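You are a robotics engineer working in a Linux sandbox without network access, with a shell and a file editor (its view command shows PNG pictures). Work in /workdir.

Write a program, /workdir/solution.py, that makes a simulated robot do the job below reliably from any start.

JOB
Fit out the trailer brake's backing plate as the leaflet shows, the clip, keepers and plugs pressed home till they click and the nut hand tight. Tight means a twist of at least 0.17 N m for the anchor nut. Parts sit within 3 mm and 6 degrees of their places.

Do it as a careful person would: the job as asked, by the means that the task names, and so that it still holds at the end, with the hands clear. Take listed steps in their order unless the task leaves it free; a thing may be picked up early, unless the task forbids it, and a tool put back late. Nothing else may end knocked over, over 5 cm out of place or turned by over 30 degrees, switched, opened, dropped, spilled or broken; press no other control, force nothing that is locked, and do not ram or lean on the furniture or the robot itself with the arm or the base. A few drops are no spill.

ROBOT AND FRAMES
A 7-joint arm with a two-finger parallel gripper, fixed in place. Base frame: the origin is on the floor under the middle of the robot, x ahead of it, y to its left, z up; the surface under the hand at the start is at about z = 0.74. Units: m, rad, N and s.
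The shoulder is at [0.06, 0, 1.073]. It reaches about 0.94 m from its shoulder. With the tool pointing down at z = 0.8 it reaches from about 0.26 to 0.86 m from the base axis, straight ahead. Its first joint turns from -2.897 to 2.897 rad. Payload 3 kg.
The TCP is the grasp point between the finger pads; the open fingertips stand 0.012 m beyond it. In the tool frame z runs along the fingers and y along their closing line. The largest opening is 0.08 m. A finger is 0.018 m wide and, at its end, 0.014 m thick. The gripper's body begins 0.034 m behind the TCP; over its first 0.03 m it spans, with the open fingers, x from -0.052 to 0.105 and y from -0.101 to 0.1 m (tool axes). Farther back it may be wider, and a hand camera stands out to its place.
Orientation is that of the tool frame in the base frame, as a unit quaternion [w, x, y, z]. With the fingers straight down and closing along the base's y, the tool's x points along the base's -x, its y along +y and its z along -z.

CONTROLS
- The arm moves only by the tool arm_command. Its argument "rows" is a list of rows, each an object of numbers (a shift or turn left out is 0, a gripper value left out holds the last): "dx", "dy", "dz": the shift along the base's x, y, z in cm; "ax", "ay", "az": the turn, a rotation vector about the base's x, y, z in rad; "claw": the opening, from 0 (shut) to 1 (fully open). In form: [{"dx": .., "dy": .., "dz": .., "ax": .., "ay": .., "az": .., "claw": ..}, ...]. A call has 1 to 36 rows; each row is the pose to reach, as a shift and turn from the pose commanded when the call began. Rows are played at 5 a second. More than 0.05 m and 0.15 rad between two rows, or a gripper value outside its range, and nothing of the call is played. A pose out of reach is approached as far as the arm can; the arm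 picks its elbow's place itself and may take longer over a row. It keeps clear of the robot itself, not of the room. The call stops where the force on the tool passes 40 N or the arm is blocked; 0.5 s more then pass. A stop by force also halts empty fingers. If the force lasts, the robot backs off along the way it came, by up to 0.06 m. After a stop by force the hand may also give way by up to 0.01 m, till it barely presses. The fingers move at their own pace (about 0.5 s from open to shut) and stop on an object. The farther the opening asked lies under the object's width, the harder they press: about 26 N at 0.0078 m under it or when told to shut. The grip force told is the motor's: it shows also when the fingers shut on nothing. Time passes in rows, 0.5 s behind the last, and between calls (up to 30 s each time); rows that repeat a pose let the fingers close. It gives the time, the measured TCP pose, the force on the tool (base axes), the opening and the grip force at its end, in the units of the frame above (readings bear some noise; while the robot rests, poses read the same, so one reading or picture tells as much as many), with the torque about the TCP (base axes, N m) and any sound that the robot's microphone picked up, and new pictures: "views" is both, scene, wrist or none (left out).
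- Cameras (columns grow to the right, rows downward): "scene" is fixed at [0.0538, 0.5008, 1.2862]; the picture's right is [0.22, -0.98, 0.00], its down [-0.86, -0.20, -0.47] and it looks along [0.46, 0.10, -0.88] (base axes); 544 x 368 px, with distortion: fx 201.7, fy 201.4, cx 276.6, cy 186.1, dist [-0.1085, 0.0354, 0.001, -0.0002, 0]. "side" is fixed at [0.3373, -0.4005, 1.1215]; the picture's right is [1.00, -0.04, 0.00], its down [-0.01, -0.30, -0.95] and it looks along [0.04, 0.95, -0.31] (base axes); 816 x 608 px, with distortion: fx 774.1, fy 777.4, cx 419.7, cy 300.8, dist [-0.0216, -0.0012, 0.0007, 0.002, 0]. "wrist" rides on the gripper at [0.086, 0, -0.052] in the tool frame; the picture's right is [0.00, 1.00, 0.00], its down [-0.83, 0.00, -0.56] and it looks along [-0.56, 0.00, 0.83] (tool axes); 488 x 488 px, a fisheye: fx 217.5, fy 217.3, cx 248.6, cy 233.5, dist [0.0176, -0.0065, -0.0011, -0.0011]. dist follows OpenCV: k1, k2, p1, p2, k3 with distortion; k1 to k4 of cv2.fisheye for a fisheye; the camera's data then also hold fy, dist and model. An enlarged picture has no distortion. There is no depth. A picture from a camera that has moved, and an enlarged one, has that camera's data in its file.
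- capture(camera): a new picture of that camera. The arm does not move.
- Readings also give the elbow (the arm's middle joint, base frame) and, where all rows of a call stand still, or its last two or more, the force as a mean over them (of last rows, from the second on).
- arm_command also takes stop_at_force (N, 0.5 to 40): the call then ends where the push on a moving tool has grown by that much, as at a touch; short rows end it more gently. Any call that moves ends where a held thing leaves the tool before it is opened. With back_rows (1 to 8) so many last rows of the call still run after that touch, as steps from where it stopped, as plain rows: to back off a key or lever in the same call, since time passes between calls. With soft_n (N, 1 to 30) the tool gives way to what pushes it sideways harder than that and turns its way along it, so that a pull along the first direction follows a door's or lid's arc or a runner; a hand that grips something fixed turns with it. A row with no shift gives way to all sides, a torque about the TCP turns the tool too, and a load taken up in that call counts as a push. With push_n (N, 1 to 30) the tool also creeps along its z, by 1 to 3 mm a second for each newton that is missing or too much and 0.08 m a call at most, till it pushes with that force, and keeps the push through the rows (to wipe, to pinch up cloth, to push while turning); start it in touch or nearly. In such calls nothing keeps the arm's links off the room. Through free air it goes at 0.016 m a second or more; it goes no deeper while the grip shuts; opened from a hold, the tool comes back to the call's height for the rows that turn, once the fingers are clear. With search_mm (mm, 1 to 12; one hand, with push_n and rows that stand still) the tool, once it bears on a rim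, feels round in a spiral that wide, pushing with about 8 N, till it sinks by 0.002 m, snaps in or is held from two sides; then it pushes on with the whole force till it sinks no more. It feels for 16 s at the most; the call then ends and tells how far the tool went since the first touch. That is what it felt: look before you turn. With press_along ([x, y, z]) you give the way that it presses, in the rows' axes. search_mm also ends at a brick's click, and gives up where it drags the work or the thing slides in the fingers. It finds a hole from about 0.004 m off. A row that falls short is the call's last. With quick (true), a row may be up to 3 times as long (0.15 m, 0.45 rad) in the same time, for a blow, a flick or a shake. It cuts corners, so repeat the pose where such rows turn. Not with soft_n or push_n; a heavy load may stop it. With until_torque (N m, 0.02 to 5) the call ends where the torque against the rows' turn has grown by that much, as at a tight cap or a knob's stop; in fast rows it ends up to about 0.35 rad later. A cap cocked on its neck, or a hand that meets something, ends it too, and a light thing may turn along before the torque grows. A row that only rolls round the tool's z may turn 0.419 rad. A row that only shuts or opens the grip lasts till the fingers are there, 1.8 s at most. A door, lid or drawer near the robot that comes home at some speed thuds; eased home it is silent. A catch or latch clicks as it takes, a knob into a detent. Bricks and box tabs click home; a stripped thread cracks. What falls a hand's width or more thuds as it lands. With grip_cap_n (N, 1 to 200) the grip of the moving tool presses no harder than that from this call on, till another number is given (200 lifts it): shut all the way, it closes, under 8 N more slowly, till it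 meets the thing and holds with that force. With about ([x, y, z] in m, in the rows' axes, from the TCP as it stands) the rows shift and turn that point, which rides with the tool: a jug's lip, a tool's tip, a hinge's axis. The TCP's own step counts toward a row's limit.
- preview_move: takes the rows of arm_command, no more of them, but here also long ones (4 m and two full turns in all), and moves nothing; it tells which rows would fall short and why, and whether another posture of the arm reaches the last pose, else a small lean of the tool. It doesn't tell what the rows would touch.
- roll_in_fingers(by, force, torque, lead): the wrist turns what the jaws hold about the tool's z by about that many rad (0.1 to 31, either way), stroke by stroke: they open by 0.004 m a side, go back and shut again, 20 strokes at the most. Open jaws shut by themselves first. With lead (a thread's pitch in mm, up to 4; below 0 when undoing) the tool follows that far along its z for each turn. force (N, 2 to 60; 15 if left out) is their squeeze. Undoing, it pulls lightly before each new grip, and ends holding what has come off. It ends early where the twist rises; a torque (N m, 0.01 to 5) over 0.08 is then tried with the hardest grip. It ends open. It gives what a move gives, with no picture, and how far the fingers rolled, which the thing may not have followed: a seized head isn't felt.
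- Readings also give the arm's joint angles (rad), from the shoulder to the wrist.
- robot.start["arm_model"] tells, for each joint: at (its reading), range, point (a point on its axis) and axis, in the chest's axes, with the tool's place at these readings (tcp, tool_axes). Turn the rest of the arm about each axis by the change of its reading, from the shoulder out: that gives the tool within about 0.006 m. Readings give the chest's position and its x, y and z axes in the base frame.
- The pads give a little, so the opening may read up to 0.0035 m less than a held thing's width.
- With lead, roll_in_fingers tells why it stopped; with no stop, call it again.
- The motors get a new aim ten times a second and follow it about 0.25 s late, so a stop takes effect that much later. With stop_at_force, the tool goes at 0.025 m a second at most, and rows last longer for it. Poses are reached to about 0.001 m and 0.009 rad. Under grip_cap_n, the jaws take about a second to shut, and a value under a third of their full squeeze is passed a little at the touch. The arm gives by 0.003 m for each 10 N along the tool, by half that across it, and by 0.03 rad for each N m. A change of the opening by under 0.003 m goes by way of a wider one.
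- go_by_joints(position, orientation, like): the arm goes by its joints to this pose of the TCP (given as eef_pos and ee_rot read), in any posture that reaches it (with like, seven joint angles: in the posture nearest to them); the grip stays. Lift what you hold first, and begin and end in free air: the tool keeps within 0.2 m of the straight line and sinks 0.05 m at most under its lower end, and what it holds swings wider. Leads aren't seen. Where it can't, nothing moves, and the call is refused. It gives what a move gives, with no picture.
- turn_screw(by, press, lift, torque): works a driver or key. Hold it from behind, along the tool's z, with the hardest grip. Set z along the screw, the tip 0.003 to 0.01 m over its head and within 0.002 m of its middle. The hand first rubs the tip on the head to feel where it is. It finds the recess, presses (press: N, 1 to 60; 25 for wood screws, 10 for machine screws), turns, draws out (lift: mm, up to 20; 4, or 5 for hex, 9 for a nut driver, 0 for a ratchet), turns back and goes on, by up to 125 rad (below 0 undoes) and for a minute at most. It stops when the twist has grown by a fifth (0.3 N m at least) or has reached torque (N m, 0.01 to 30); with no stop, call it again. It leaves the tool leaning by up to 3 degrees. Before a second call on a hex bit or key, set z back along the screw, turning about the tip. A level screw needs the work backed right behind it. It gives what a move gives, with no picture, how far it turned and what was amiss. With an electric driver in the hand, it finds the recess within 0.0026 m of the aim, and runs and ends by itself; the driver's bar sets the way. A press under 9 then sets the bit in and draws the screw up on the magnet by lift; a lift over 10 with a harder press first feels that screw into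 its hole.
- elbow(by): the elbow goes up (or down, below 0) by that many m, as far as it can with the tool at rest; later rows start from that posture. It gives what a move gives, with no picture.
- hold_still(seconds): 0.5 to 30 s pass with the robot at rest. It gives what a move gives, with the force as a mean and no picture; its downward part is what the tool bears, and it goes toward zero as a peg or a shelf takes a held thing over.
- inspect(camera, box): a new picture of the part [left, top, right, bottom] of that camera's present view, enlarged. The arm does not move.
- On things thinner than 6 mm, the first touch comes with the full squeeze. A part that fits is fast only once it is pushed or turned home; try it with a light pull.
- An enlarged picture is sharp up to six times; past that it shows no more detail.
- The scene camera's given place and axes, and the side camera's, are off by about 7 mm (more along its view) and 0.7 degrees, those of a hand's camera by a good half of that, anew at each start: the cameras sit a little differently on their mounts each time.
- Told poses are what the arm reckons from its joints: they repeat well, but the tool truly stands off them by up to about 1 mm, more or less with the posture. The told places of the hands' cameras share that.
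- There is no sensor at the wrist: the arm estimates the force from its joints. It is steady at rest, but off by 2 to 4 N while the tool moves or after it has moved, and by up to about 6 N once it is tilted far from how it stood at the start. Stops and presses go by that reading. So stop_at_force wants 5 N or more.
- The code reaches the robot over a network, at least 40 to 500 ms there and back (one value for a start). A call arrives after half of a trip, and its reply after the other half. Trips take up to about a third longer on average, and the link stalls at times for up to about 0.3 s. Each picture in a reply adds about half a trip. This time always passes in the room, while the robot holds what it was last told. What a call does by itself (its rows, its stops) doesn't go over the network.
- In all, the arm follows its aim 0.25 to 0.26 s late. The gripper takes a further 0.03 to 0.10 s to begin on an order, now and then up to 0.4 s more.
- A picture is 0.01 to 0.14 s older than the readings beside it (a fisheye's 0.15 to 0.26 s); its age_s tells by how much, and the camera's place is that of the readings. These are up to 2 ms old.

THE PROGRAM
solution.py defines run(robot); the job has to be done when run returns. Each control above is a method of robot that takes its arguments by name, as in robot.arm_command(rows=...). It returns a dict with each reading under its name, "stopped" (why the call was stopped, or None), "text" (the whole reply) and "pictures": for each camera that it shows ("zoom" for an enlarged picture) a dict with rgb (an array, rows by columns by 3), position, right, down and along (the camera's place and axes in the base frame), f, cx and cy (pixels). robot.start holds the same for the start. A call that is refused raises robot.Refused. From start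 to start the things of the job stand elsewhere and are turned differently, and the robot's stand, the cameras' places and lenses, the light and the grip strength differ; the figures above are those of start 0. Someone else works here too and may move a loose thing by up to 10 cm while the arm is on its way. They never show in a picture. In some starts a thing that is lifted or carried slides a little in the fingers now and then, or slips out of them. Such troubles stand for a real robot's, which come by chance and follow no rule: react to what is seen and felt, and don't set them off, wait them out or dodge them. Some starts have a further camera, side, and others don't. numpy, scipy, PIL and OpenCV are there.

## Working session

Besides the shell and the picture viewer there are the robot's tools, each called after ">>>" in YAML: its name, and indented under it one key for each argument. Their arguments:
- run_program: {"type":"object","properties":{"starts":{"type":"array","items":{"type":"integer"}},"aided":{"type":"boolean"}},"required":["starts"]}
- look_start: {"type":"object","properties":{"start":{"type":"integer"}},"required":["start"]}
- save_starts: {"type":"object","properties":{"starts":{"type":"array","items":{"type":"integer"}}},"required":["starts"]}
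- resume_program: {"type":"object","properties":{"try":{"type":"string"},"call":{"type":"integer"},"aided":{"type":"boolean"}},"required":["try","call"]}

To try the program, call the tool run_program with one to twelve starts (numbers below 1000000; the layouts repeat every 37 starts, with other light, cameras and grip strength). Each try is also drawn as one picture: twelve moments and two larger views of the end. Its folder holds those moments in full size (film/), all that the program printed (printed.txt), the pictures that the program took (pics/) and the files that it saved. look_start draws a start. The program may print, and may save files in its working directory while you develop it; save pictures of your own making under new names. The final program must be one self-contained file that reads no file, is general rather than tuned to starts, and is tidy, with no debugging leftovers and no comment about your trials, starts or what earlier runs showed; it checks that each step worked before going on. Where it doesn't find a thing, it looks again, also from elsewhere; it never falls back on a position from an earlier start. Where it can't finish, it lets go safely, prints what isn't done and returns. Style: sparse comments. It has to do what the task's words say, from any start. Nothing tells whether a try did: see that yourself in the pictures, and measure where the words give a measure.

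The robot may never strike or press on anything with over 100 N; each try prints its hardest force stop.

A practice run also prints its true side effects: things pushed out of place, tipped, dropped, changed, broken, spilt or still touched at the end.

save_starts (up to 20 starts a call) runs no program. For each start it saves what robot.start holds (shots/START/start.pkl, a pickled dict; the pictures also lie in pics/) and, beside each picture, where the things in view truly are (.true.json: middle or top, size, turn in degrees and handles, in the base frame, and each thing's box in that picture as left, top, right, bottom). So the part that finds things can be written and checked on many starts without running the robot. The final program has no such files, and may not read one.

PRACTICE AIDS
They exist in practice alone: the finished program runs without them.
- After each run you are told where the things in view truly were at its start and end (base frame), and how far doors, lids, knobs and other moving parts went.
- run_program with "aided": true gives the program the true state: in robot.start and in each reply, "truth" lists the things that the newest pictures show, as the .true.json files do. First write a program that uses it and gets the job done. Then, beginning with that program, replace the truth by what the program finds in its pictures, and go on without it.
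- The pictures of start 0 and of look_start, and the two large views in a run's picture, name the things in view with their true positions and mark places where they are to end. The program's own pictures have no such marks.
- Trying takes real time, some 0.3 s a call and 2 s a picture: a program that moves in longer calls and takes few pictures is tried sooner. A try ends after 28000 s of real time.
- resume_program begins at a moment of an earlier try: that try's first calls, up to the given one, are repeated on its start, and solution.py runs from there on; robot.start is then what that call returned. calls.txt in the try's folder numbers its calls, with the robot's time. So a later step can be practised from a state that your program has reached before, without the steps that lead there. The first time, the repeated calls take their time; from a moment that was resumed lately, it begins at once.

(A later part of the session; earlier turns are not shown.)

```bash
cd /workdir && cat src/c_arm.py src/b_models.py
```

```text
# ---------------------------------------------------------------- the arm

UPPER_ARM, FOREARM, FOREARM_KINK, WRIST_OFFSET, HAND_LENGTH = 0.3266, 0.3928, 0.211, 0.088, 0.207
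STRAIGHT_DOWN = np.diag([-1.0, 1.0, -1.0])


def attitude(yaw, lean=(0, 0, 0)):
    """Fingers down with the camera looking toward yaw, then turned by the rotation vector lean."""
    return rot(lean) @ rot(yaw * Z) @ STRAIGHT_DOWN


def viewpoint(at, distance, slant, yaw, tilt):
    """The tool pose whose camera sees a point from that far and that slant, looking toward yaw."""
    R = attitude(yaw) @ rot(tilt * Y)
    return pose(at + distance * (np.cos(slant) * Z - np.sin(slant) * heading(yaw)) - R @ CAMERA_MOUNT[:3, 3], R)


def yaw_and_lean(R):
    upright = swing(-Z, R[:, 2])
    return bearing(-(upright.T @ R)[:, 0]), rotvec(upright)


def short_steps(A, B):
    """Poses that lead from A to B within the limits of a row."""
    d = difference(B, A)
    n = int(max(norm(d[:3]) / 0.048, norm(d[3:]) / 0.147)) + 1
    return [nudged(A, d * k / n) for k in range(1, n)] + [B]


class Arm:
    """Moves the tool to absolute poses, in the frame of the wrist camera's told places."""

    def __init__(self, robot):
        self.robot = robot
        start = robot.start
        model = start["arm_model"]
        self.shoulder = np.array(start["chest position"]) + model["point"][1]
        self.roll_range = model["range"][6]
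        self.offsets = []
        self.mount_error, self.white = np.eye(4), np.full(3, 128.0)
        self.claw = FULLY_OPEN
        self.clicked = False
        self.read(start)
        self.aim = self.at

    def read(self, reply):
        w, x, y, z = reply["ee_rot"]
        self.told = pose(reply["eef_pos"], Rotation.from_quat([x, y, z, w]).as_matrix())
        self.at = nudged(self.told, np.mean(self.offsets[-12:], 0)) if self.offsets else self.told
        self.force = np.array(reply["force"], float)
        self.opening, self.squeeze = reply["opening"], reply["grip_force"]
        self.twist, self.roll = reply["joint angles"][2], reply["joint angles"][6]
        self.stopped = reply["stopped"]
        self.clicked |= any(line.startswith("heard") and ("snap" in line or "click" in line)
                            for line in reply["text"].splitlines())

    def posture(self, T):
        """Spare reach (m) of the elbow-up posture for a tool pose, and its wrist's bend, sway and roll (rad)."""
        axis = T[:3, 2]
        hub = T[:3, 3] - HAND_LENGTH * axis - self.shoulder
        out = outward = unit(np.cross(axis, np.cross(Z, hub)))
        across = np.cross(axis, outward)
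        for _ in range(5):
            wrist = hub - WRIST_OFFSET * out
            span = norm(wrist)
            inner = np.arccos(np.clip((span ** 2 + FOREARM ** 2 - UPPER_ARM ** 2) / (2 * span * FOREARM), -1, 1))
            pitch = np.arcsin(wrist[2] / span) - inner - FOREARM_KINK
            forearm = np.cos(pitch) * unit(wrist * [1, 1, 0]) + np.sin(pitch) * Z
            bend = np.arctan2(forearm @ outward, forearm @ axis)
            sway = np.arctan2(forearm @ across, max(forearm @ outward, 0) + 0.1)
            out = rot(sway * axis) @ outward
        middle = np.mean(self.roll_range)
        roll = middle + wrap(np.arctan2(np.cross(out, -T[:3, 0]) @ axis, -out @ T[:3, 0]) - middle)
        return UPPER_ARM + FOREARM - span, bend, sway, roll

    def reaches(self, T, spare=0.004, slack=0.15):
        left, bend, sway, roll = self.posture(T)
        slack += 0.3 * abs(sway)
        return (spare < left < 0.46 and bend > -0.3 and abs(sway) < (1.5 if bend > 0.2 else 0.9)
                and self.roll_range[0] + slack < roll < self.roll_range[1] - slack)

    def within_reach(self, T, spare=0.015):
        return shifted(T, unit((T[:3, 3] - self.shoulder) * [1, 1, 0]) * min(0, self.posture(T)[0] - spare))

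    def roll_from(self, T, roll):
        """The tool's yaw counted from the arm's plane, unwrapped like the given roll."""
        return roll + wrap(bearing(T[:3, 3] - self.shoulder) - yaw_and_lean(T[:3, :3])[0] - roll)

    def between(self, A, B, roll_a):
        """A function of 0..1 that leads from pose A to B without winding the wrist past its stops."""
        a, b = self.roll_from(A, roll_a), self.roll_from(B, self.posture(B)[3])
        if norm(rotvec(B[:3, :3] @ A[:3, :3].T)) < 0.2:
            b = a + wrap(b - a)
        lean_a, lean_b = yaw_and_lean(A[:3, :3])[1], yaw_and_lean(B[:3, :3])[1]
        yaw_a, yaw_b = bearing(A[:3, 3] - self.shoulder) - a, bearing(B[:3, 3] - self.shoulder) - b

        out_a, out_b = ((T[:3, 3] - self.shoulder) * [1, 1, 0] for T in (A, B))
        far = norm(out_b - out_a) > 0.1

        def at(t):
            T = pose(A[:3, 3] + t * (B[:3, 3] - A[:3, 3]),
                     attitude(yaw_a + t * (yaw_b - yaw_a), lean_a + t * (lean_b - lean_a)))
            out = out_a + t * (out_b - out_a)
            if far:
                T = shifted(T, unit(out) * max(0, min(0.4, norm(out_a), norm(out_b)) - norm(out)))
            if far or turn > 0.2:
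                T = self.within_reach(T, 0.02 * min(1, 5 * t, 5 - 5 * t))
            return T if t < 1 else B
        turn = abs(yaw_b - yaw_a) + norm(lean_b - lean_a)
        return at, turn

    def route(self, waypoints, step=0.04, turn=0.135):
        poses, A, roll = [], self.aim, self.roll
        for B in waypoints:
            at, angle = self.between(A, B, roll)
            n = max(1, int(np.ceil(max(norm(B[:3, 3] - A[:3, 3]) / step, angle / turn))))
            marks = np.arange(1, n + 1) / n if n < 3 else np.r_[(np.arange(n) + 0.5) / n, 1]
            poses += [at(t) for t in marks] + [B] * (n > 2)
            A, roll = B, self.posture(B)[3]
        return poses

    def play(self, poses, claw=None, touching=False, **options):
        """Runs through the poses, one a row. True if nothing stopped the arm."""
        if claw is not None:
            self.claw = float(np.clip(claw, 0, FULLY_OPEN))
        poses = [T for A, B in zip([self.aim] + poses, poses) for T in short_steps(A, B)]
        while poses:
            chunk = []
            for T in poses[:36]:
                d = difference(T, self.aim)
                if chunk and norm(d[3:]) > 2.9:
                    break
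                chunk.append(dict(zip(("dx", "dy", "dz", "ax", "ay", "az"), (d * [100, 100, 100, 1, 1, 1]).tolist()),
                                  claw=self.claw / FULLY_OPEN))
            last, poses = poses[len(chunk) - 1], poses[len(chunk):]
            self.read(self.robot.arm_command(rows=chunk, **options))
            astray = not touching and norm(self.at[:3, 3] - last[:3, 3]) > 0.012
            self.aim = self.at if self.stopped or astray else last
            if self.stopped or astray:
                return False
        return True

    def go(self, *waypoints, step=0.04, turn=0.135, rest=0, **options):
        return self.play(self.route(waypoints, step, turn) + [waypoints[-1]] * rest, **options)

    def home_in(self, T):
        """Goes the last bit to T, correcting by the readings."""
        for _ in range(3):
            self.aim = self.at
            if norm(difference(T, self.at) * [1, 1, 0.5, 0.04, 0.04, 0.04]) < 0.3 * MM or not self.go(T, step=0.006, rest=1):
                break

    def grip(self, width, **options):
        return self.play([self.aim] * 2, claw=width, touching=True, **options)

    def wait(self, seconds=0.5):
        self.read(self.robot.hold_still(seconds=seconds))

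    def raise_elbow(self):
        if abs(self.twist) > 0.55:
            self.read(self.robot.elbow(by=0.25))

    def untwist(self):
        """Turns the upper arm back by half a turn, here in free air, if it has swung over."""
        x, y, z, w = Rotation.from_matrix(self.told[:3, :3]).as_quat().tolist()
        like = [bearing(self.at[:3, 3] - self.shoulder), 0, 0, 2.1, 0, 1.0, self.posture(self.at)[3]]
        try:
            self.read(self.robot.go_by_joints(position=self.told[:3, 3].tolist(), orientation=[w, x, y, z],
                                              like=[float(angle) for angle in like]))
        except self.robot.Refused as trouble:
            print(f"The arm keeps its posture: {trouble}")
        self.aim = self.at

    def camera(self, T=None):
        return (self.at if T is None else T) @ CAMERA_MOUNT @ self.mount_error

    def picture(self, points=None, margin=0.0):
        """A wrist picture: the whole view, or enlarged round the given points."""
        if points is None:
            view = View(self.robot.capture(camera="wrist")["pictures"]["wrist"])
        else:
            lens = View(self.robot.start["pictures"]["wrist"])
            local = apply(inv(self.camera()), np.reshape(points, (-1, 3)))
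            px = lens.pixels(local)
            pad = max(lens.focal[0] * margin / norm(local).mean(), 4)
            middle = np.clip((px.min(0) + px.max(0)) / 2, 60, lens.size - 60)
            half = np.clip(np.ptp(px, axis=0) / 2 + pad, 36, 170)
            box = np.r_[np.maximum(middle - half, 20), np.minimum(middle + half, lens.size - 20)]
            view = View(self.robot.inspect(camera="wrist", box=box.tolist())["pictures"]["zoom"])
        self.aim = self.at = view.tool = view.told @ inv(CAMERA_MOUNT)
        self.offsets.append(difference(self.at, self.told))
        view.cam = view.told @ self.mount_error
        view.hand, view.white = (hand_shape(self.opening), view.tool), self.white
        return view


# ---------------------------------------------------------------- the brake
# Plate frame, in mm: origin in the middle of the plate's face, y toward its TOP mark.

TABLE_TO_PLATE = 20.7 * MM
TABLE, BOARD = -TABLE_TO_PLATE, -11.7 * MM
BOARD_X, BOARD_Y = (-0.399, 0.399), (-0.179, 0.147)
TABLE_X, TABLE_Y = (-0.58, 0.62), (-0.217, 0.55)
WALL_X, SILL_X, SILL_Y, SILL_TOP = 0.635, 0.585, 0.0, 0.22
PLATE_RADIUS = 0.135
HOLD_PINS = [(-98.6, 0.0), (98.6, 0.0)]
SHOE_PINS = [(-62.0, 79.4), (62.0, 79.4)]
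SOCKETS = [(50.6, 35.4), (59.7, -16.0)]
GUIDES = [(-38.4, -26.9), (-59.6, -41.7)]
LEVER_PIN, POST, STUD, CRADLE = (-15.5, 57.95), (0.0, -60.0), (0.0, 101.8), (0.0, -103.5)


def cradle(x, y, z):
    pieces = []
    for side in (-1, 1):
        xs = (x + 4.9 * side, x + 11 * side)
        pieces.append(block(xs, (y - 11.7, y + 11.7), (z, z + 11)))
        for end in (-1, 1):
            pieces.append(block(xs, (y + 7.8 * end, y + 11.7 * end), (z + 11, z + 20)))
            pieces.append(block(xs, (y + 10.4 * end, y + 11.7 * end), (z + 20, z + 24.4)))
    return pieces


def plate_pieces():
    pieces = [ring(35.6, 131.7, -0.1, 0, n=40), ring(131.9, 134.9, -3, 5.5, n=32),
              rod(16.1, 0, 22.2, at=STUD), rod(6.25, 22.2, 41.8, 1.2, at=STUD, n=24),
              rod(4.55, 0, 24.1, 1.2, at=LEVER_PIN, n=24)]
    for at in HOLD_PINS:
        pieces += [rod(9.05, 0, 18.5, at=at, n=24), rod(3.15, 18.5, 58.2, 0.85, at=at, n=16)]
    for at in SHOE_PINS:
        pieces += [rod(9.05, 0, 18.5, at=at, n=24), rod(5.0, 18.5, 30.2, 1.2, at=at, n=24)]
    pieces += [ring(6.3, 10.9, 0, 7.8, at=at) for at in SOCKETS]
    pieces += [lathe([(0, 0), (2.95, 0), (2.95, 10), (1.1, 14), (0, 14)], at=at, n=12) for at in GUIDES]
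    return pieces + cradle(*CRADLE, 0)


def holder_pieces():
    """The wooden rests and pegs of the kit's board."""
    low, high = BOARD / MM, BOARD / MM + 8
    pieces = cradle(301, -141, low) + [block((163, 177), (-154, -97), (low, high)),
                                       rod(4.2, low, low + 10, at=(-170, -75), n=12)]
    for x in (168, 215):
        pieces += [ring(6.3, 10, low, high, at=(x, -55), n=16), rod(2.7, low, low + 10, at=(x, 55), n=8),
                   block((x - 5, x + 5), (94, 127), (low, high))]
    for angle in (130, 180, 258):
        pieces += moved(pose((-0.1595, 0.0495, 0), rot(np.radians(angle) * Z)), [block((43, 74), (-5, 5), (low, high))])
    return pieces


def coil(inner, outer, height, bend):
    h, c = height / 2, bend
    right = [(outer - c, -h), (outer - 0.3 * c, 0.3 * c - h), (outer, c - h),
             (outer, h - c), (outer - 0.3 * c, h - 0.3 * c), (outer - c, h)]
    return [lathe(right + [(inner + outer - r, z) for r, z in right[::-1]], smooth=True)]


def cap(outer, inner, height, depth):
    h = height / 2
    return [lathe([(inner, -h), (outer, -h), (outer, h - 0.8), (outer - 0.8, h), (0, h), (0, depth - h),
                   (inner, depth - h)])]


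def hexagon(flats, bore, height):
    r, h = flats / 2, height / 2
    v, q, drawn = lathe([(bore, -h), (r, -h), (r, 1 - h), (r, h - 1), (r, h), (bore, h)], n=24)
    side = np.isin(np.arange(len(v)) % 6, (2, 3))
    v[side, :2] /= np.cos(np.arctan2(v[side, 1], v[side, 0]) % (np.pi / 3) - np.pi / 6)[:, None]
    return [(v, q, lambda a, b: a % 6 in (0, 1, 4, 5) if a // 6 != b // 6 else a % 24 == 2 and b == a + 1)]


def shoe(side, lining):
    def arc(a, b):
        return (a, b) if side > 0 else (180 - b, 180 - a)
    pin = side > 0
    return [ring(84.8, 118.2, 18.5, 21.6, arc=arc(-64.9, 78), n=28),
            ring(118.2, 120.3, 0, 39.8, arc=arc(-63.3, 70.1), n=28),
            ring(120.3, 125.2, 0.8, 39, arc=arc(*lining), n=28),
            ring(3.73, 3.74, 18.5, 21.62, at=HOLD_PINS[pin], n=16),
            ring(5.62, 5.63, 18.5, 21.62, at=SHOE_PINS[pin], n=16)]


PLATE = Shape(plate_pieces())
CENTRE_RING = ring(35.6, 35.7, -0.1, 0, n=40)
PLATE_FITTINGS = Shape([CENTRE_RING] + plate_pieces()[1:])
PLATE_CENTRE = Shape([CENTRE_RING])
PLATE_ROUGHLY = Shape([CENTRE_RING] + [ring(6.3, 10.9, 7.7, 7.8, at=at) for at in SOCKETS])
HOLDERS = Shape(holder_pieces())
LEAFLET = Shape([block((-210, 210), (0, 190), (0, 1))]
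                + moved(pose(R=rot(np.pi / 3 * X)), [block((-210, 210), (0, 297), (-2, 0))]))


class Kind:
    """A sort of part. Round ones are centred, with z up their axis; the others lie in the plate's frame."""

    def __init__(self, name, pieces, materials, count=1, round_=True, reversible=False, tilts=(0, 180)):
        self.name, self.materials, self.count = name, materials.split(), count
        self.round, self.reversible, self.tilts = round_, reversible, tilts
        self.shape = Shape(pieces, materials)
        self.cloud = self.shape.cloud(0.9 * MM if round_ else 1.3 * MM)
        self.sparse = self.cloud[::len(self.cloud) // 500 + 1]
        self.middle = (self.cloud.min(0) + self.cloud.max(0)) / 2
        self.centred = Shape(moved(pose(-self.middle), pieces))
        self.radius = norm(self.cloud - self.middle).max()
        self.scale = 0.006 * np.sqrt(self.radius)
        self.templates = {}
        self.lining = self.cloud[(abs(norm(self.cloud[:, :2]) - 0.123) < MM) & (self.cloud[:, 2] > 0.038)][::5]


KINDS = {kind.name: kind for kind in [
    Kind("brown shoe", shoe(-1, (-40, 56.1)), "dark steel", round_=False),
    Kind("grey shoe", shoe(1, (-58, 66.2)), "dark steel", round_=False),
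    Kind("lever", [ring(50.9, 68.9, 0, 8, arc=(112, 263), n=24), ring(5.1, 11, 0, 8, at=LEVER_PIN),
                   rod(12, 0, 8, at=POST), rod(5.05, 8, 51, 1.2, at=POST, n=24)], "gold", round_=False),
    Kind("magnet", [lathe([(5.6, -10), (24.9, -10), (24.9, 9), (23, 10), (18.8, 10), (11.05, 10), (6.8, 10),
                           (5.6, 8.8)], n=48)], "copper steel dark"),
    Kind("adjuster", [lathe([(0, -39.8), (6.2, -39.8), (7, -39), (7, -2.9), (13.7, -2.9), (13.7, 2.9), (7, 2.9),
                             (7, 39), (6.2, 39.8), (0, 39.8)])], "steel gold", reversible=True, tilts=(60, 90)),
    Kind("washer", [ring(6.85, 21.95, -1.6, 1.6, n=48)], "steel", reversible=True, tilts=(0, 50)),
    Kind("keeper", cap(10.95, 3.9, 10.8, 8.5), "gold", count=2),
    Kind("plug", [lathe([(0, -9.5), (5, -9.5), (5.75, -8.7), (5.75, -2.45), (10.95, -2.45), (10.95, 7.5), (9, 9.5),
                         (0, 9.5)])], "dark", count=2),
    Kind("red spring", coil(4.0, 8.45, 21.6, 1.9), "red", count=2, reversible=True, tilts=(0, 90)),
    Kind("green spring", coil(5.8, 10.9, 12.2, 2.4), "green", reversible=True, tilts=(0, 90)),
    Kind("seat", [ring(3.7, 10.95, -2.7, 2.7)], "steel", count=2, reversible=True, tilts=(0, 90)),
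    Kind("clip", cap(9.0, 5.8, 13.6, 10.8), "steel"),
    Kind("nut", hexagon(22.2, 6.5, 12), "steel", reversible=True, tilts=(0, 90)),
]}


# ---------------------------------------------------------------- the hand, in the tool frame

CAMERA_PITCH = np.arctan2(0.5626, 0.8267)
CAMERA_MOUNT = pose((0.0865, 0, -0.052), rot(-CAMERA_PITCH * Y) @ rot(np.pi / 2 * Z))
FINGERTIP = 12 * MM
FULLY_OPEN = 0.08
PALM = [block((-19, 19), (-101, 101), (-50, -34)), block((-27, 27), (-101, 101), (-108, -50))]


def finger_pieces(side, gap):
    y = gap / 2 / MM
    return [block((-9, 9), (side * y, side * (y + 14)), (-5.5, 12)),
            block((-10, 10), (side * (y + 8), side * (y + 20)), (-13, -5.5)),
            block((-10.5, 10.5), (side * (y + 12), side * (y + 26)), (-34, -13))]


def hand_shape(gap):
    """What of the hand can stand in the wrist camera's view."""
    return Shape(finger_pieces(1, gap - 1.5 * MM) + finger_pieces(-1, gap - 1.5 * MM) + PALM)


FINGER_POINTS = Shape(finger_pieces(1, 0)).cloud(3 * MM)
BODY_POINTS = Shape([block((-21, 21), (-103, 103), (-50, -32)), block((-29, 29), (-103, 103), (-108, -50)),
                     block((-54, -27), (-27, 27), (-82, -42)), block((-46, 46), (-50, 50), (-200, -108)),
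                     block((-55, 55), (-55, 55), (-285, -200)),
                     block((27, 70), (-7, 7), (-105, -62))]
                    + moved(CAMERA_MOUNT, [block((-15, 15), (-12, 15), (-28, 2))])).cloud(7 * MM)


@functools.cache
def hand_points(*gaps):
    """Points on the hand with the fingers at each of these openings, and the corners among them."""
    points = np.vstack([(FINGER_POINTS + gap / 2 * Y) * [1, side, 1] for gap in gaps for side in (-1, 1)] + [BODY_POINTS])
    return points, points[ConvexHull(points).vertices]
```

```bash
cd /workdir && cat src/a_geo.py devrun.py build.py solution.py
```

```text
"""Fits out the trailer brake's backing plate, guided by the wrist camera."""
import functools
import itertools

import cv2
import numpy as np
from scipy.spatial import ConvexHull
from scipy.spatial.transform import Rotation

MM = 1e-3
X, Y, Z = np.eye(3)


# ---------------------------------------------------------------- poses

def rot(vec):
    return cv2.Rodrigues(np.asarray(vec, float))[0]


def rotvec(R):
    return Rotation.from_matrix(R).as_rotvec()


def pose(p=(0, 0, 0), R=None):
    T = np.eye(4)
    T[:3, 3] = p
    if R is not None:
        T[:3, :3] = R
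    return T


def inv(T):
    return pose(-T[:3, :3].T @ T[:3, 3], T[:3, :3].T)


def apply(T, points):
    return np.asarray(points, float) @ T[:3, :3].T + T[:3, 3]


def shifted(T, by):
    return pose(T[:3, 3] + by, T[:3, :3])


def nudged(T, x):
    """T shifted by x[:3] and turned about its own origin by x[3:], in the outer axes."""
    return pose(T[:3, 3] + x[:3], rot(x[3:]) @ T[:3, :3])


def difference(T, T0):
    return np.r_[T[:3, 3] - T0[:3, 3], rotvec(T[:3, :3] @ T0[:3, :3].T)]


def norm(v):
    return np.linalg.norm(v, axis=-1)


def unit(v):
    return v / np.maximum(norm(v), 1e-12)[..., None]


def heading(angle):
    return np.array([np.cos(angle), np.sin(angle), 0.0])


def bearing(v):
    return np.arctan2(v[1], v[0])


def wrap(angle):
    return (angle + np.pi) % (2 * np.pi) - np.pi


def angle_between(a, b):
    return np.arctan2(norm(np.cross(a, b)), np.dot(a, b))


def swing(a, b):
    """The shortest rotation that takes direction a to direction b."""
    axis = np.cross(a, b)
    if norm(axis) < 1e-9:
        axis = np.cross(a, X if abs(a[0]) < 0.9 else Y)
    return rot(unit(axis) * angle_between(a, b))


# ---------------------------------------------------------------- shapes

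class Shape:
    """A mesh of quads with the edges that can show in a picture."""

    def __init__(self, pieces, materials="steel"):
        self.materials = set(materials.split())
        verts, quads, edges, sides, lines = [], [], [], [], []
        nv = nq = 0
        for v, q, drawn in pieces:
            keep = norm(np.cross(v[q[:, 2]] - v[q[:, 0]], v[q[:, 3]] - v[q[:, 1]])) > 1e-14
            q = q[keep]
            owners = {}
            for i, quad in enumerate(q.tolist()):
                for a, b in zip(quad, quad[1:] + quad[:1]):
                    owners.setdefault((min(a, b), max(a, b)), []).append(i)
            for (a, b), faces in owners.items():
                edges.append((a + nv, b + nv))
                sides.append((faces[0] + nq, faces[-1] + nq))
                lines.append(drawn(a, b))
            verts.append(v)
            quads.append(q + nv)
            nv, nq = nv + len(v), nq + len(q)
        self.verts, self.quads = np.vstack(verts), np.vstack(quads)
        self.edges, self.sides, self.lines = np.array(edges), np.array(sides), np.array(lines)
        corner = self.verts[self.quads]
        self.normals = unit(np.cross(corner[:, 2] - corner[:, 0], corner[:, 3] - corner[:, 1]))
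        self.offsets = (self.normals * corner[:, 0]).sum(1)

    def facing(self, eye):
        return self.normals @ eye > self.offsets

    def cloud(self, gap):
        """Points spread over the surface, at most gap apart."""
        points = []
        for a, b, c, d in self.verts[self.quads]:
            s = np.linspace(0, 1, int(max(norm(b - a), norm(c - d)) / gap) + 2)[:, None, None]
            t = np.linspace(0, 1, int(max(norm(d - a), norm(c - b)) / gap) + 2)[None, :, None]
            points.append(((a + s * (b - a)) * (1 - t) + (d + s * (c - d)) * t).reshape(-1, 3))
        points = np.vstack(points)
        return points[np.unique(np.round(points / (0.7 * gap)), axis=0, return_index=True)[1]]


def lathe(profile, at=(0, 0), n=32, arc=None, smooth=False):
    """A counter-clockwise (radius, height) outline in mm, turned about z; arc is in degrees."""
    profile = np.array(profile, float)
    m = len(profile)
    angles = np.radians(np.linspace(*(arc or (0, 360)), n + 1))[:n + bool(arc)]
    v = np.array([[at[0] + r * np.cos(a), at[1] + r * np.sin(a), z] for a in angles for r, z in profile])
    k = len(angles)
    q = [(i * m + j, (i + 1) % k * m + j, (i + 1) % k * m + (j + 1) % m, i * m + (j + 1) % m)
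         for i in range(n) for j in range(m)]
    if arc:
        q += [(0, 1, 2, 3), (n * m + 3, n * m + 2, n * m + 1, n * m)]

    def drawn(a, b):
        if a // m != b // m:
            return not smooth
        return a // m in (0, n) if arc else n <= 6 and profile[a % m, 1] != profile[b % m, 1]
    return v * MM, np.array(q), drawn


def ring(inner, outer, low, high, **how):
    return lathe([(inner, low), (outer, low), (outer, high), (inner, high)], **how)


def rod(radius, low, high, chamfer=0.0, **how):
    top = [(radius, high - chamfer), (radius - chamfer, high)] if chamfer else [(radius, high)]
    return lathe([(0, low), (radius, low)] + top + [(0, high)], **how)


def block(xs, ys, zs):
    v = np.array([(x, y, z) for x in sorted(xs) for y in sorted(ys) for z in sorted(zs)], float)
    q = [(0, 1, 3, 2), (4, 6, 7, 5), (0, 4, 5, 1), (2, 3, 7, 6), (0, 2, 6, 4), (1, 5, 7, 3)]
    return v * MM, np.array(q), lambda a, b: True


def moved(T, pieces):
    return [(apply(T, v), q, drawn) for v, q, drawn in pieces]


# ---------------------------------------------------------------- pictures and fitting

class View:
    """A wrist picture with the camera's told pose."""

    def __init__(self, picture):
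        self.rgb = np.asarray(picture["rgb"])
        axes = np.array([picture["right"], picture["down"], picture["along"]], float).T
        self.told = pose(picture["position"], Rotation.from_matrix(axes).as_matrix())
        self.focal = np.array([picture["f"], picture.get("fy", picture["f"])])
        self.centre = np.array([picture["cx"], picture["cy"]], float)
        self.dist = np.array(picture["dist"][:4]) if picture.get("model") == "fisheye" else None
        self.size = np.array(self.rgb.shape[1::-1])
        self.cam = self.told
        self.known = np.ones(self.size[::-1], bool)
        self.white = np.full(3, 128.0)
        self.hand = self.covered = None
        self.blockers = []
        self.blurred = {}

    def pixels(self, c):
        """Pixel places of points given in the camera's frame."""
        if self.dist is None:
            return c[..., :2] / np.maximum(c[..., 2:], 1e-4) * self.focal + self.centre
        r = norm(c[..., :2])
        a = np.arctan2(r, c[..., 2])
        bent = a * (1 + a ** 2 * np.polyval(self.dist[::-1], np.minimum(a, 1.3) ** 2))
        return c[..., :2] * (bent / np.maximum(r, 1e-9))[..., None] * self.focal + self.centre

    def project(self, points):
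        return self.pixels(apply(inv(self.cam), points))

    def rays(self, px):
        m = (np.asarray(px, float) - self.centre) / self.focal
        if self.dist is not None:
            bent = np.maximum(norm(m), 1e-9)
            a = bent
            for _ in range(5):
                a = bent / (1 + a ** 2 * np.polyval(self.dist[::-1], np.minimum(a, 1.3) ** 2))
            m = m * (np.tan(np.minimum(a, 1.4)) / bent)[..., None]
        return unit(np.concatenate([m, np.ones_like(m[..., :1])], -1)) @ self.cam[:3, :3].T

    def on_level(self, px, z):
        d = self.rays(px)
        return self.cam[:3, 3] + d * ((z - self.cam[2, 3]) / np.minimum(d[..., 2:], -1e-3))

    def inside(self, px, margin=3):
        return ((px > margin) & (px < self.size - 1 - margin)).all(-1)

    def tones(self, blur):
        if blur not in self.blurred:
            self.blurred[blur] = np.log(cv2.GaussianBlur(self.rgb.astype(np.float32), (0, 0), blur) + 12)
        return self.blurred[blur]

    def sees(self, points, margin=3):
        """Which points lie in the picture and not behind the hand."""
        local = apply(inv(self.cam), points)
        px = self.pixels(local)
        if self.covered is None:
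            hand = silhouette(self, *self.hand) if self.hand else np.zeros(self.size[::-1], bool)
            self.covered = cv2.dilate(hand.astype(np.uint8), np.ones((7, 7)))
        free = sample(self.covered, px.reshape(1, -1, 2) if px.ndim < 3 else px).reshape(px.shape[:-1]) == 0
        return self.inside(px, margin) & (local[..., 2] > 0.4 * norm(local)) & free

    def facing(self, centre, radius, scale):
        """The view turned straight at a point and resampled to scale metres a pixel."""
        ray = centre - self.cam[:3, 3]
        R = swing(self.cam[:3, 2], ray) @ self.cam[:3, :3]
        half = int(radius / scale)
        grid = np.mgrid[-half:half + 1, -half:half + 1][::-1].transpose(1, 2, 0) * scale
        px = self.project(centre + grid @ R[:, :2].T)
        shrink = norm(px[half, half + 1] - px[half, half])
        source = cv2.GaussianBlur(self.rgb, (0, 0), 0.4 * shrink) if shrink > 1.5 else self.rgb
        view = View(dict(rgb=sample(source, px), position=self.cam[:3, 3], right=R[:, 0], down=R[:, 1],
                         along=R[:, 2], f=norm(ray) / scale, cx=half, cy=half))
        view.hand, view.blockers, view.white = self.hand, self.blockers, self.white
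        view.known = self.inside(px, 1)
        return view


def sample(image, px):
    px = px.astype(np.float32)
    return cv2.remap(image, px[..., 0], px[..., 1], cv2.INTER_LINEAR, borderMode=cv2.BORDER_REPLICATE)


def hidden(points, shape, T, slack=0.5 * MM):
    """Which points the shape at T hides from an eye at the origin."""
    front = shape.facing(inv(T)[:3, 3])
    corners = apply(T, shape.verts)[shape.quads[front]]
    ahead = corners[..., 2].max(1) > 2 * MM
    corners, normals = corners[ahead], shape.normals[front][ahead] @ T[:3, :3].T
    flat = corners[..., :2] / np.maximum(corners[..., 2:], 1 * MM)
    p = points[:, :2] / np.maximum(points[:, 2:], 1 * MM)
    low, high = flat.min(1), flat.max(1)
    i, j = np.nonzero((p[:, :1] > low[:, 0]) & (p[:, :1] < high[:, 0])
                      & (p[:, 1:] > low[:, 1]) & (p[:, 1:] < high[:, 1]))
    spoke = flat[j] - p[i, None]
    onward = np.roll(spoke, -1, 1)
    within = (spoke[..., 0] * onward[..., 1] - spoke[..., 1] * onward[..., 0] <= 1e-14).all(1)
    behind = ((corners[j, 0] - points[i]) * normals[j]).sum(1) > 0.2 * slack
    result = np.zeros(len(points), bool)
    result[i[within & behind]] = True
    return result


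def outline(view, shape, T, spacing):
    """Visible points on the shape's edges, in its own frame: edge numbers and fractions."""
    C = inv(view.cam) @ T
    front = shape.facing(inv(C)[:3, 3])[shape.sides]
    index = np.nonzero((front[:, 0] != front[:, 1]) | (shape.lines & front[:, 0]))[0]
    ends = apply(C, shape.verts)[shape.edges[index]]
    px = view.pixels(ends)
    length = np.minimum(norm(px[:, 1] - px[:, 0]), 1500) * (ends[..., 2].min(1) > 5 * MM)
    total = np.cumsum(length)
    marks = np.arange(spacing / 2, total[-1], spacing)
    k = np.searchsorted(total, marks)
    t = 1 - (total[k] - marks) / length[k]
    points = ends[k, 0] + t[:, None] * (ends[k, 1] - ends[k, 0])
    px = view.pixels(points)
    keep = np.nonzero(view.inside(px))[0]
    keep = keep[view.known[px[keep, 1].astype(int), px[keep, 0].astype(int)]]
    for other, place in [(shape, T)] + [view.hand] * bool(view.hand) + view.blockers:
        keep = keep[~hidden(points[keep], other, inv(view.cam) @ place)]
    return index[k[keep]], t[keep]


def edge_points(shape, index, t):
    a, b = shape.verts[shape.edges[index, 0]], shape.verts[shape.edges[index, 1]]
    return a + t[:, None] * (b - a), unit(b - a)


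def edge_pixels(view, T, points, tangents):
    px = view.project(apply(T, points))
    along = unit(view.project(apply(T, points + 0.1 * MM * tangents)) - px)
    return px, along[:, ::-1] * [-1, 1]


def contrast(view, px, normal, steps, blur):
    """The strength of the picture's edges across each normal, at the given offsets."""
    image = view.tones(blur)
    spots = px[:, None] + normal[:, None] * steps[None, :, None]
    across, along = normal[:, None] * blur, normal[:, None, ::-1] * [-1, 1] * blur
    rise = sum(sample(image, spots + across + s * along) - sample(image, spots - across + s * along)
               for s in (-1.5, 0, 1.5)) / 3
    drift = sample(image, spots + along) - sample(image, spots - along)
    grey = rise.mean(-1, keepdims=True)
    strength = np.sqrt(grey[..., 0] ** 2 + 3 * ((rise - grey) ** 2).sum(-1))
    return np.maximum(strength - 0.7 * np.abs(drift.mean(-1)), 0)


def match_edges(view, px, normal, reach):
    """For each point, the offset to the likeliest edge within reach, and its weight."""
    blur = 0.8 if reach <= 5 else 1.3 if reach <= 12 else 2.2
    steps = np.arange(-reach, reach + 0.01, blur * 0.625)
    s = contrast(view, px, normal, steps, blur)
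    mid = s[:, 1:-1]
    worth = mid / (mid + 0.08) * ((mid >= s[:, :-2]) & (mid >= s[:, 2:]))
    k = (worth * np.exp(-0.8 * (steps[1:-1] / reach) ** 2)).argmax(1)
    rows = np.arange(len(px))
    left, top, right = s[rows, k], s[rows, k + 1], s[rows, k + 2]
    between = np.clip(0.5 * (right - left) / np.maximum(2 * top - left - right, 1e-6), -0.5, 0.5)
    return steps[k + 1] + between * (steps[1] - steps[0]), worth[rows, k] ** 2


def edge_terms(view, shape, T, reach, spacing=4.0, with_camera=False):
    """Edge offsets in pixels, their weights, and how they change with the pose (and camera)."""
    points, tangents = edge_points(shape, *outline(view, shape, T, spacing))
    if len(points) < 4:
        return np.zeros(0), np.zeros(0), np.zeros((0, 12 if with_camera else 6))
    px, normal = edge_pixels(view, T, points, tangents)
    offset, weight = match_edges(view, px, normal, reach)
    tiny = 1e-5 * np.eye(6)
    frames = [inv(view.cam) @ nudged(T, e) for e in tiny]
    if with_camera:
        frames += [inv(view.cam @ nudged(np.eye(4), e)) @ T for e in tiny]
    slopes = [((view.pixels(apply(C, points)) - px) * normal).sum(1) / 1e-5 for C in frames]
    return offset, weight, np.array(slopes).T


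def in_axes(T, sigma):
    """The spread of a pose, given along the axes of T."""
    return np.kron(np.eye(2), T[:3, :3]) * sigma


def robust_step(terms, reach, strayed, sigma):
    offset, weight, J = (np.concatenate(t) for t in zip(*terms))
    root = np.diag(sigma) if np.ndim(sigma) == 1 else sigma
    firmness = np.linalg.inv(root @ root.T)
    step = np.zeros(J.shape[1])
    for k in range(5):
        w = 0.25 * weight / (1 + ((offset - J @ step) / (0.3 * reach)) ** 2) ** (1 + k // 3)
        w /= max(1.0, reach / 4) ** 2
        step = np.linalg.solve((J.T * w) @ J + firmness, J.T @ (w * offset) - firmness @ strayed)
    return step


def refine(views, shape, T, reaches, sigma, prior=None, spacing=4.0):
    """The pose near T that lays the shape's edges on the pictures' edges."""
    prior = T if prior is None else prior
    for reach in reaches:
        terms = [edge_terms(v, shape, T, reach, spacing) for v in views]
        T = nudged(T, robust_step(terms, reach, difference(T, prior), sigma))
    return T


def support(view, shape, T, slack=1.5):
    """The share of the shape's visible edges that the picture shows, and their number."""
    points, tangents = edge_points(shape, *outline(view, shape, T, 3.0))
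    if len(points) < 8:
        return 0.0, 0
    px, normal = edge_pixels(view, T, points, tangents)
    steps = np.arange(-12, 13) * 0.25 * slack
    s = contrast(view, px, normal, steps, 1.0)
    near = s[:, 8:17].max(1)
    lift = np.maximum(near - 0.6 * np.minimum(s[:, :3].mean(1), s[:, -3:].mean(1)), 0)
    peaked = np.minimum(near / np.maximum(s.max(1), 1e-6), 1) ** 2
    return float((peaked * lift ** 2 / (lift ** 2 + 0.04 ** 2)).mean()), len(points)


def silhouette(view, shape, T, frontal=0.0):
    """The mask of the pixels that the shape covers; with frontal, only by faces turned that much to the camera."""
    C = inv(view.cam) @ T
    eye = inv(C)[:3, 3]
    corners = apply(C, shape.verts)[shape.quads[shape.normals @ eye - shape.offsets > frontal * norm(eye)]]
    corners = corners[corners[..., 2].min(1) > 2 * MM]
    mask = np.zeros(view.size[::-1], np.uint8)
    for quad in np.round(np.clip(view.pixels(corners), -4000, 4000) * 8).astype(np.int32):
        cv2.fillConvexPoly(mask, quad, 1, shift=3)
    return mask > 0
import sys,os,pickle,time,traceback,copy,io
sys.path.insert(0,'/workdir')
from dev import S,np
import sol
from sol import *
cv2.setNumThreads(1)
def fmt(x):
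    if isinstance(x,np.ndarray): return '['+' '.join('%.1f'%v for v in x.ravel())+']'
    if isinstance(x,(float,np.floating)): return '%.2f'%x
    return str(x).replace('np.float64','')
class P:
    n=0; t=0; p=np.zeros(3); truth={}
    def __init__(s,robot): s.r=robot; s.start=robot.start; s.Refused=robot.Refused
    def __getattr__(s,name):
        f=getattr(s.r,name)
        def call(**k):
            o=f(**k); P.n+=1; P.t=o.get('time',P.t)
            for t in (o.get('truth') or []): P.truth[t['name'],tuple(np.round(t.get('centre',[0]),2))]=t
            with open('calls.log','a') as L:
                k2={a:(len(b) if a=='rows' else b) for a,b in k.items() if a!='box'}
                extra=[l for l in o['text'].splitlines() if not l.startswith(('time','eef_pos','ee_rot','force','wrist_torque','opening','grip_force','joint','elbow','chest'))]
                if 'rows' in k:
                    r=k['rows'][-1]; c=np.array([r['dx'],r['dy'],r['dz']])*10; extra=['cmd',fmt(c),'err',fmt((np.array(o['eef_pos'])-P.p)*1e3-c)]+[e[:200] for e in extra if not e.startswith(('mean','hardest','stops so'))]
                P.p=np.array(o['eef_pos']) if 'eef_pos' in o else P.p
                print(P.n,fmt(P.t),name,k2,*( [fmt(np.array(o['eef_pos'])*1e3),fmt(np.array(o['force'])),o['opening'],o['grip_force'],np.round(o['joint angles'],2).tolist(),extra] if name not in('inspect','capture') else []),file=L)
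            return o
        return call
def log(*a):
    with open('log.txt','a') as L: print(f'{P.n:4d} {P.t:5.0f}',*map(fmt,a),file=L)
class Pk(pickle.Pickler):
    def persistent_id(s,o):
        if isinstance(o,Kind): return ('k',o.name)
        if isinstance(o,Shape):
            for n,k in KINDS.items():
                if k.shape is o: return ('s',n)
            for n in ('PLATE','PLATE_FITTINGS','LEAFLET'):
                if getattr(sol,n) is o: return ('g',n)
        if isinstance(o,P): return ('r','')
class Up(pickle.Unpickler):
    robot=None
    def persistent_load(s,i): return {'k':lambda n:KINDS[n],'s':lambda n:KINDS[n].shape,'g':lambda n:getattr(sol,n),'r':lambda n:s.robot}[i[0]](i[1])
def slim(v):
    v=copy.copy(v); v.blurred={}; v.covered=None; return v
def keep(tag,views,job,*a):
    os.makedirs('keep',exist_ok=True)
    with open(f'keep/{P.n:04d}_{tag.replace(" ","")}.pkl','wb') as f: Pk(f).dump(dict(tag=tag,views=[slim(v) for v in views],plate=job.bench.plate,leaflet=job.bench.leaflet,parts=job.bench.parts,hold=job.hold,width=job.width,lever=job.lever,opening=job.arm.opening,a=a))
def load(f,robot=None):
    u=Up(open(f,'rb')); u.robot=robot; return u.load()
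def tilt_of(T): return round(float(np.degrees(angle_between(T[:3,2],Z))),1)
def log_stock(b):
    log('stock',len(b.parts),'; '.join(f"{p.kind.name} {fmt(b.local(p.centre)[:2]*1e3)} {tilt_of(p.T):.0f} q{p.quality:.2f}" for p in b.parts if not p.fitted))
sol.log,sol.keep,sol.tilt_of,sol.log_stock=log,keep,tilt_of,log_stock
def save(job,k):
    os.makedirs('state',exist_ok=True)
    b=job.bench
    with open(f'state/{k:02d}.pkl','wb') as f: Pk(f).dump(dict(n=P.n,plate=b.plate,leaflet=b.leaflet,parts=b.parts,lever=job.lever,arm={a:v for a,v in vars(job.arm).items() if a!='robot'}))
def play(robot,resume=None,first=0,last=17,only=None,then=None,setup=None):
    robot=P(robot)
    if resume: robot.start=dict(pickle.load(open('/workdir/shots/0/start.pkl','rb')),**{k:v for k,v in robot.start.items() if k!='pictures'})
    if resume: robot.start['pictures']=pickle.load(open(resume+'/start.pkl','rb'))
    pickle.dump(robot.start['pictures'],open('start.pkl','wb'))
    job=Job(robot)
    try:
        if resume:
            d=load(f'{resume}/state/{first:02d}.pkl'); P.n=d['n']
            vars(job.arm).update(d['arm']); job.bench=Bench(d['plate']); job.bench.parts=d['parts']; job.lever=d['lever']
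            if d['leaflet'] is not None: job.bench.add_leaflet(d['leaflet'])
            job.planner=Planner(job.arm,job.bench)
            if job.lever is None: job.lever=np.eye(4)
            for p in d['parts']:
                if p.fitted: job.bench.build_on(job.bench.local(apply(p.T,p.kind.cloud)))
        else: job.get_bearings()
        if setup: setup(job)
        for k,step in enumerate(STEPS):
            if k<first or k>=last or (only and k not in only): continue
            save(job,k); log('=====',k,step.kind.name,'cpu',time.process_time())
            job.fit(step)
        if then: then(job)
        save(job,last); log('done'); job.withdraw()
    except Exception: log(traceback.format_exc()); print(traceback.format_exc()[-600:])
from dev import NAMES
import re
def start_no(): return int(re.findall(r'start(\d+)',os.getcwd())[-1])
def stress(job,steps,seed,inject=True,rmax=0.145):
    """drop the part of each of these steps once on its way, over the plate"""
    rng=np.random.default_rng(seed); arm=job.arm; st=dict(on=False,truth=[]); fit0,travel0,read0,search0=job.fit,job.travel,arm.read,job.search_plate
    def travel(T,claw=None):
        if not(st['on'] and job.held and job.bench.on_plate(T[:3,3])): return travel0(T,claw)
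        play0=arm.play
        def play(poses,**k):
            poses=[T for A,B in zip([arm.aim]+poses,poses) for T in short_steps(A,B)]
            ok=[i for i,Q in enumerate(poses[:-3]) if norm(job.bench.local(Q[:3,3])[:2])<rmax and norm(Q[:2,3]-poses[-1][:2,3])>0.02]
            if not ok: return play0(poses,**k)
            i=int(rng.choice(ok)); st['on']=False
            if i>20: play0(poses[:i-10]); poses=poses[i-10:]; i=10
            rows=[dict(zip(("dx","dy","dz","ax","ay","az"),(difference(Q,arm.aim)*[100,100,100,1,1,1]).tolist()),claw=(job.width+0.006)/0.08 if j>=i else 0) for j,Q in enumerate(poses[:i+3])]
            log('DROP',job.held.kind.name,job.bench.local(poses[i][:3,3])/MM)
            arm.read(job.robot.arm_command(rows=rows)); arm.aim=arm.at; arm.grip(0); arm.stopped='left the tool'; return False
        arm.play=play
        try: return travel0(T,claw)
        finally: del arm.play
    def search(kind):
        search0(kind)
    def truth_of(kind):
        b=job.bench; out=[]
        for t in P.truth.values():
            if NAMES.get(t['name'])==kind.name: out.append((np.array(t['centre']),t['tilt'],t['yaw']))
        return out
    survey0=job.survey
    def survey(kind):
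        P.truth={}; survey0(kind); b=job.bench
        for c,tilt,yaw in truth_of(kind):
            near=[p for p in b.parts if p.kind is kind and norm(p.centre-c)<(0.008 if kind.round else 0.035)]
            if near and near[0].fitted: continue
            log('TRUTH',kind.name,b.local(c)/MM,tilt,yaw,'seen' if near else 'MISSED')
            if not near and inject:
                b.parts=[p for p in b.parts if p.fitted or p.kind is not kind or any(norm(p.centre-c2)<0.008 for c2,_,_ in truth_of(kind))]
                b.parts.append(Part(kind,pose(c-kind.middle)))
    def fit(step):
        st['on']=STEPS.index(step) in steps
        try: fit0(step)
        except Stuck as e:
            log('STUCK',e)
            if job.still_held(): job.set_down()
            if STEPS.index(step) in (0,4,5): raise
    job.travel,job.fit,job.survey=travel,fit,survey
import glob,re
out=[]
for f in sorted(glob.glob('/workdir/src/*.py')):
    out+=[l for l in open(f).read().splitlines() if not l.rstrip().endswith('# dev')]
s='\n'.join(out)+'\n'
compile(s,'solution.py','exec')
open('/workdir/final.py','w').write(s); print(len(out),'lines')
import sys; sys.path.insert(0,'/workdir')
import devrun
from devrun import *
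def run(robot):
    n=start_no()
    if n==2: return play(robot,last=16)
    steps=[k for k in range(16) if (k+n)%2==0 or k==15]
    play(robot,last=16,setup=lambda j:stress(j,steps,n))
```

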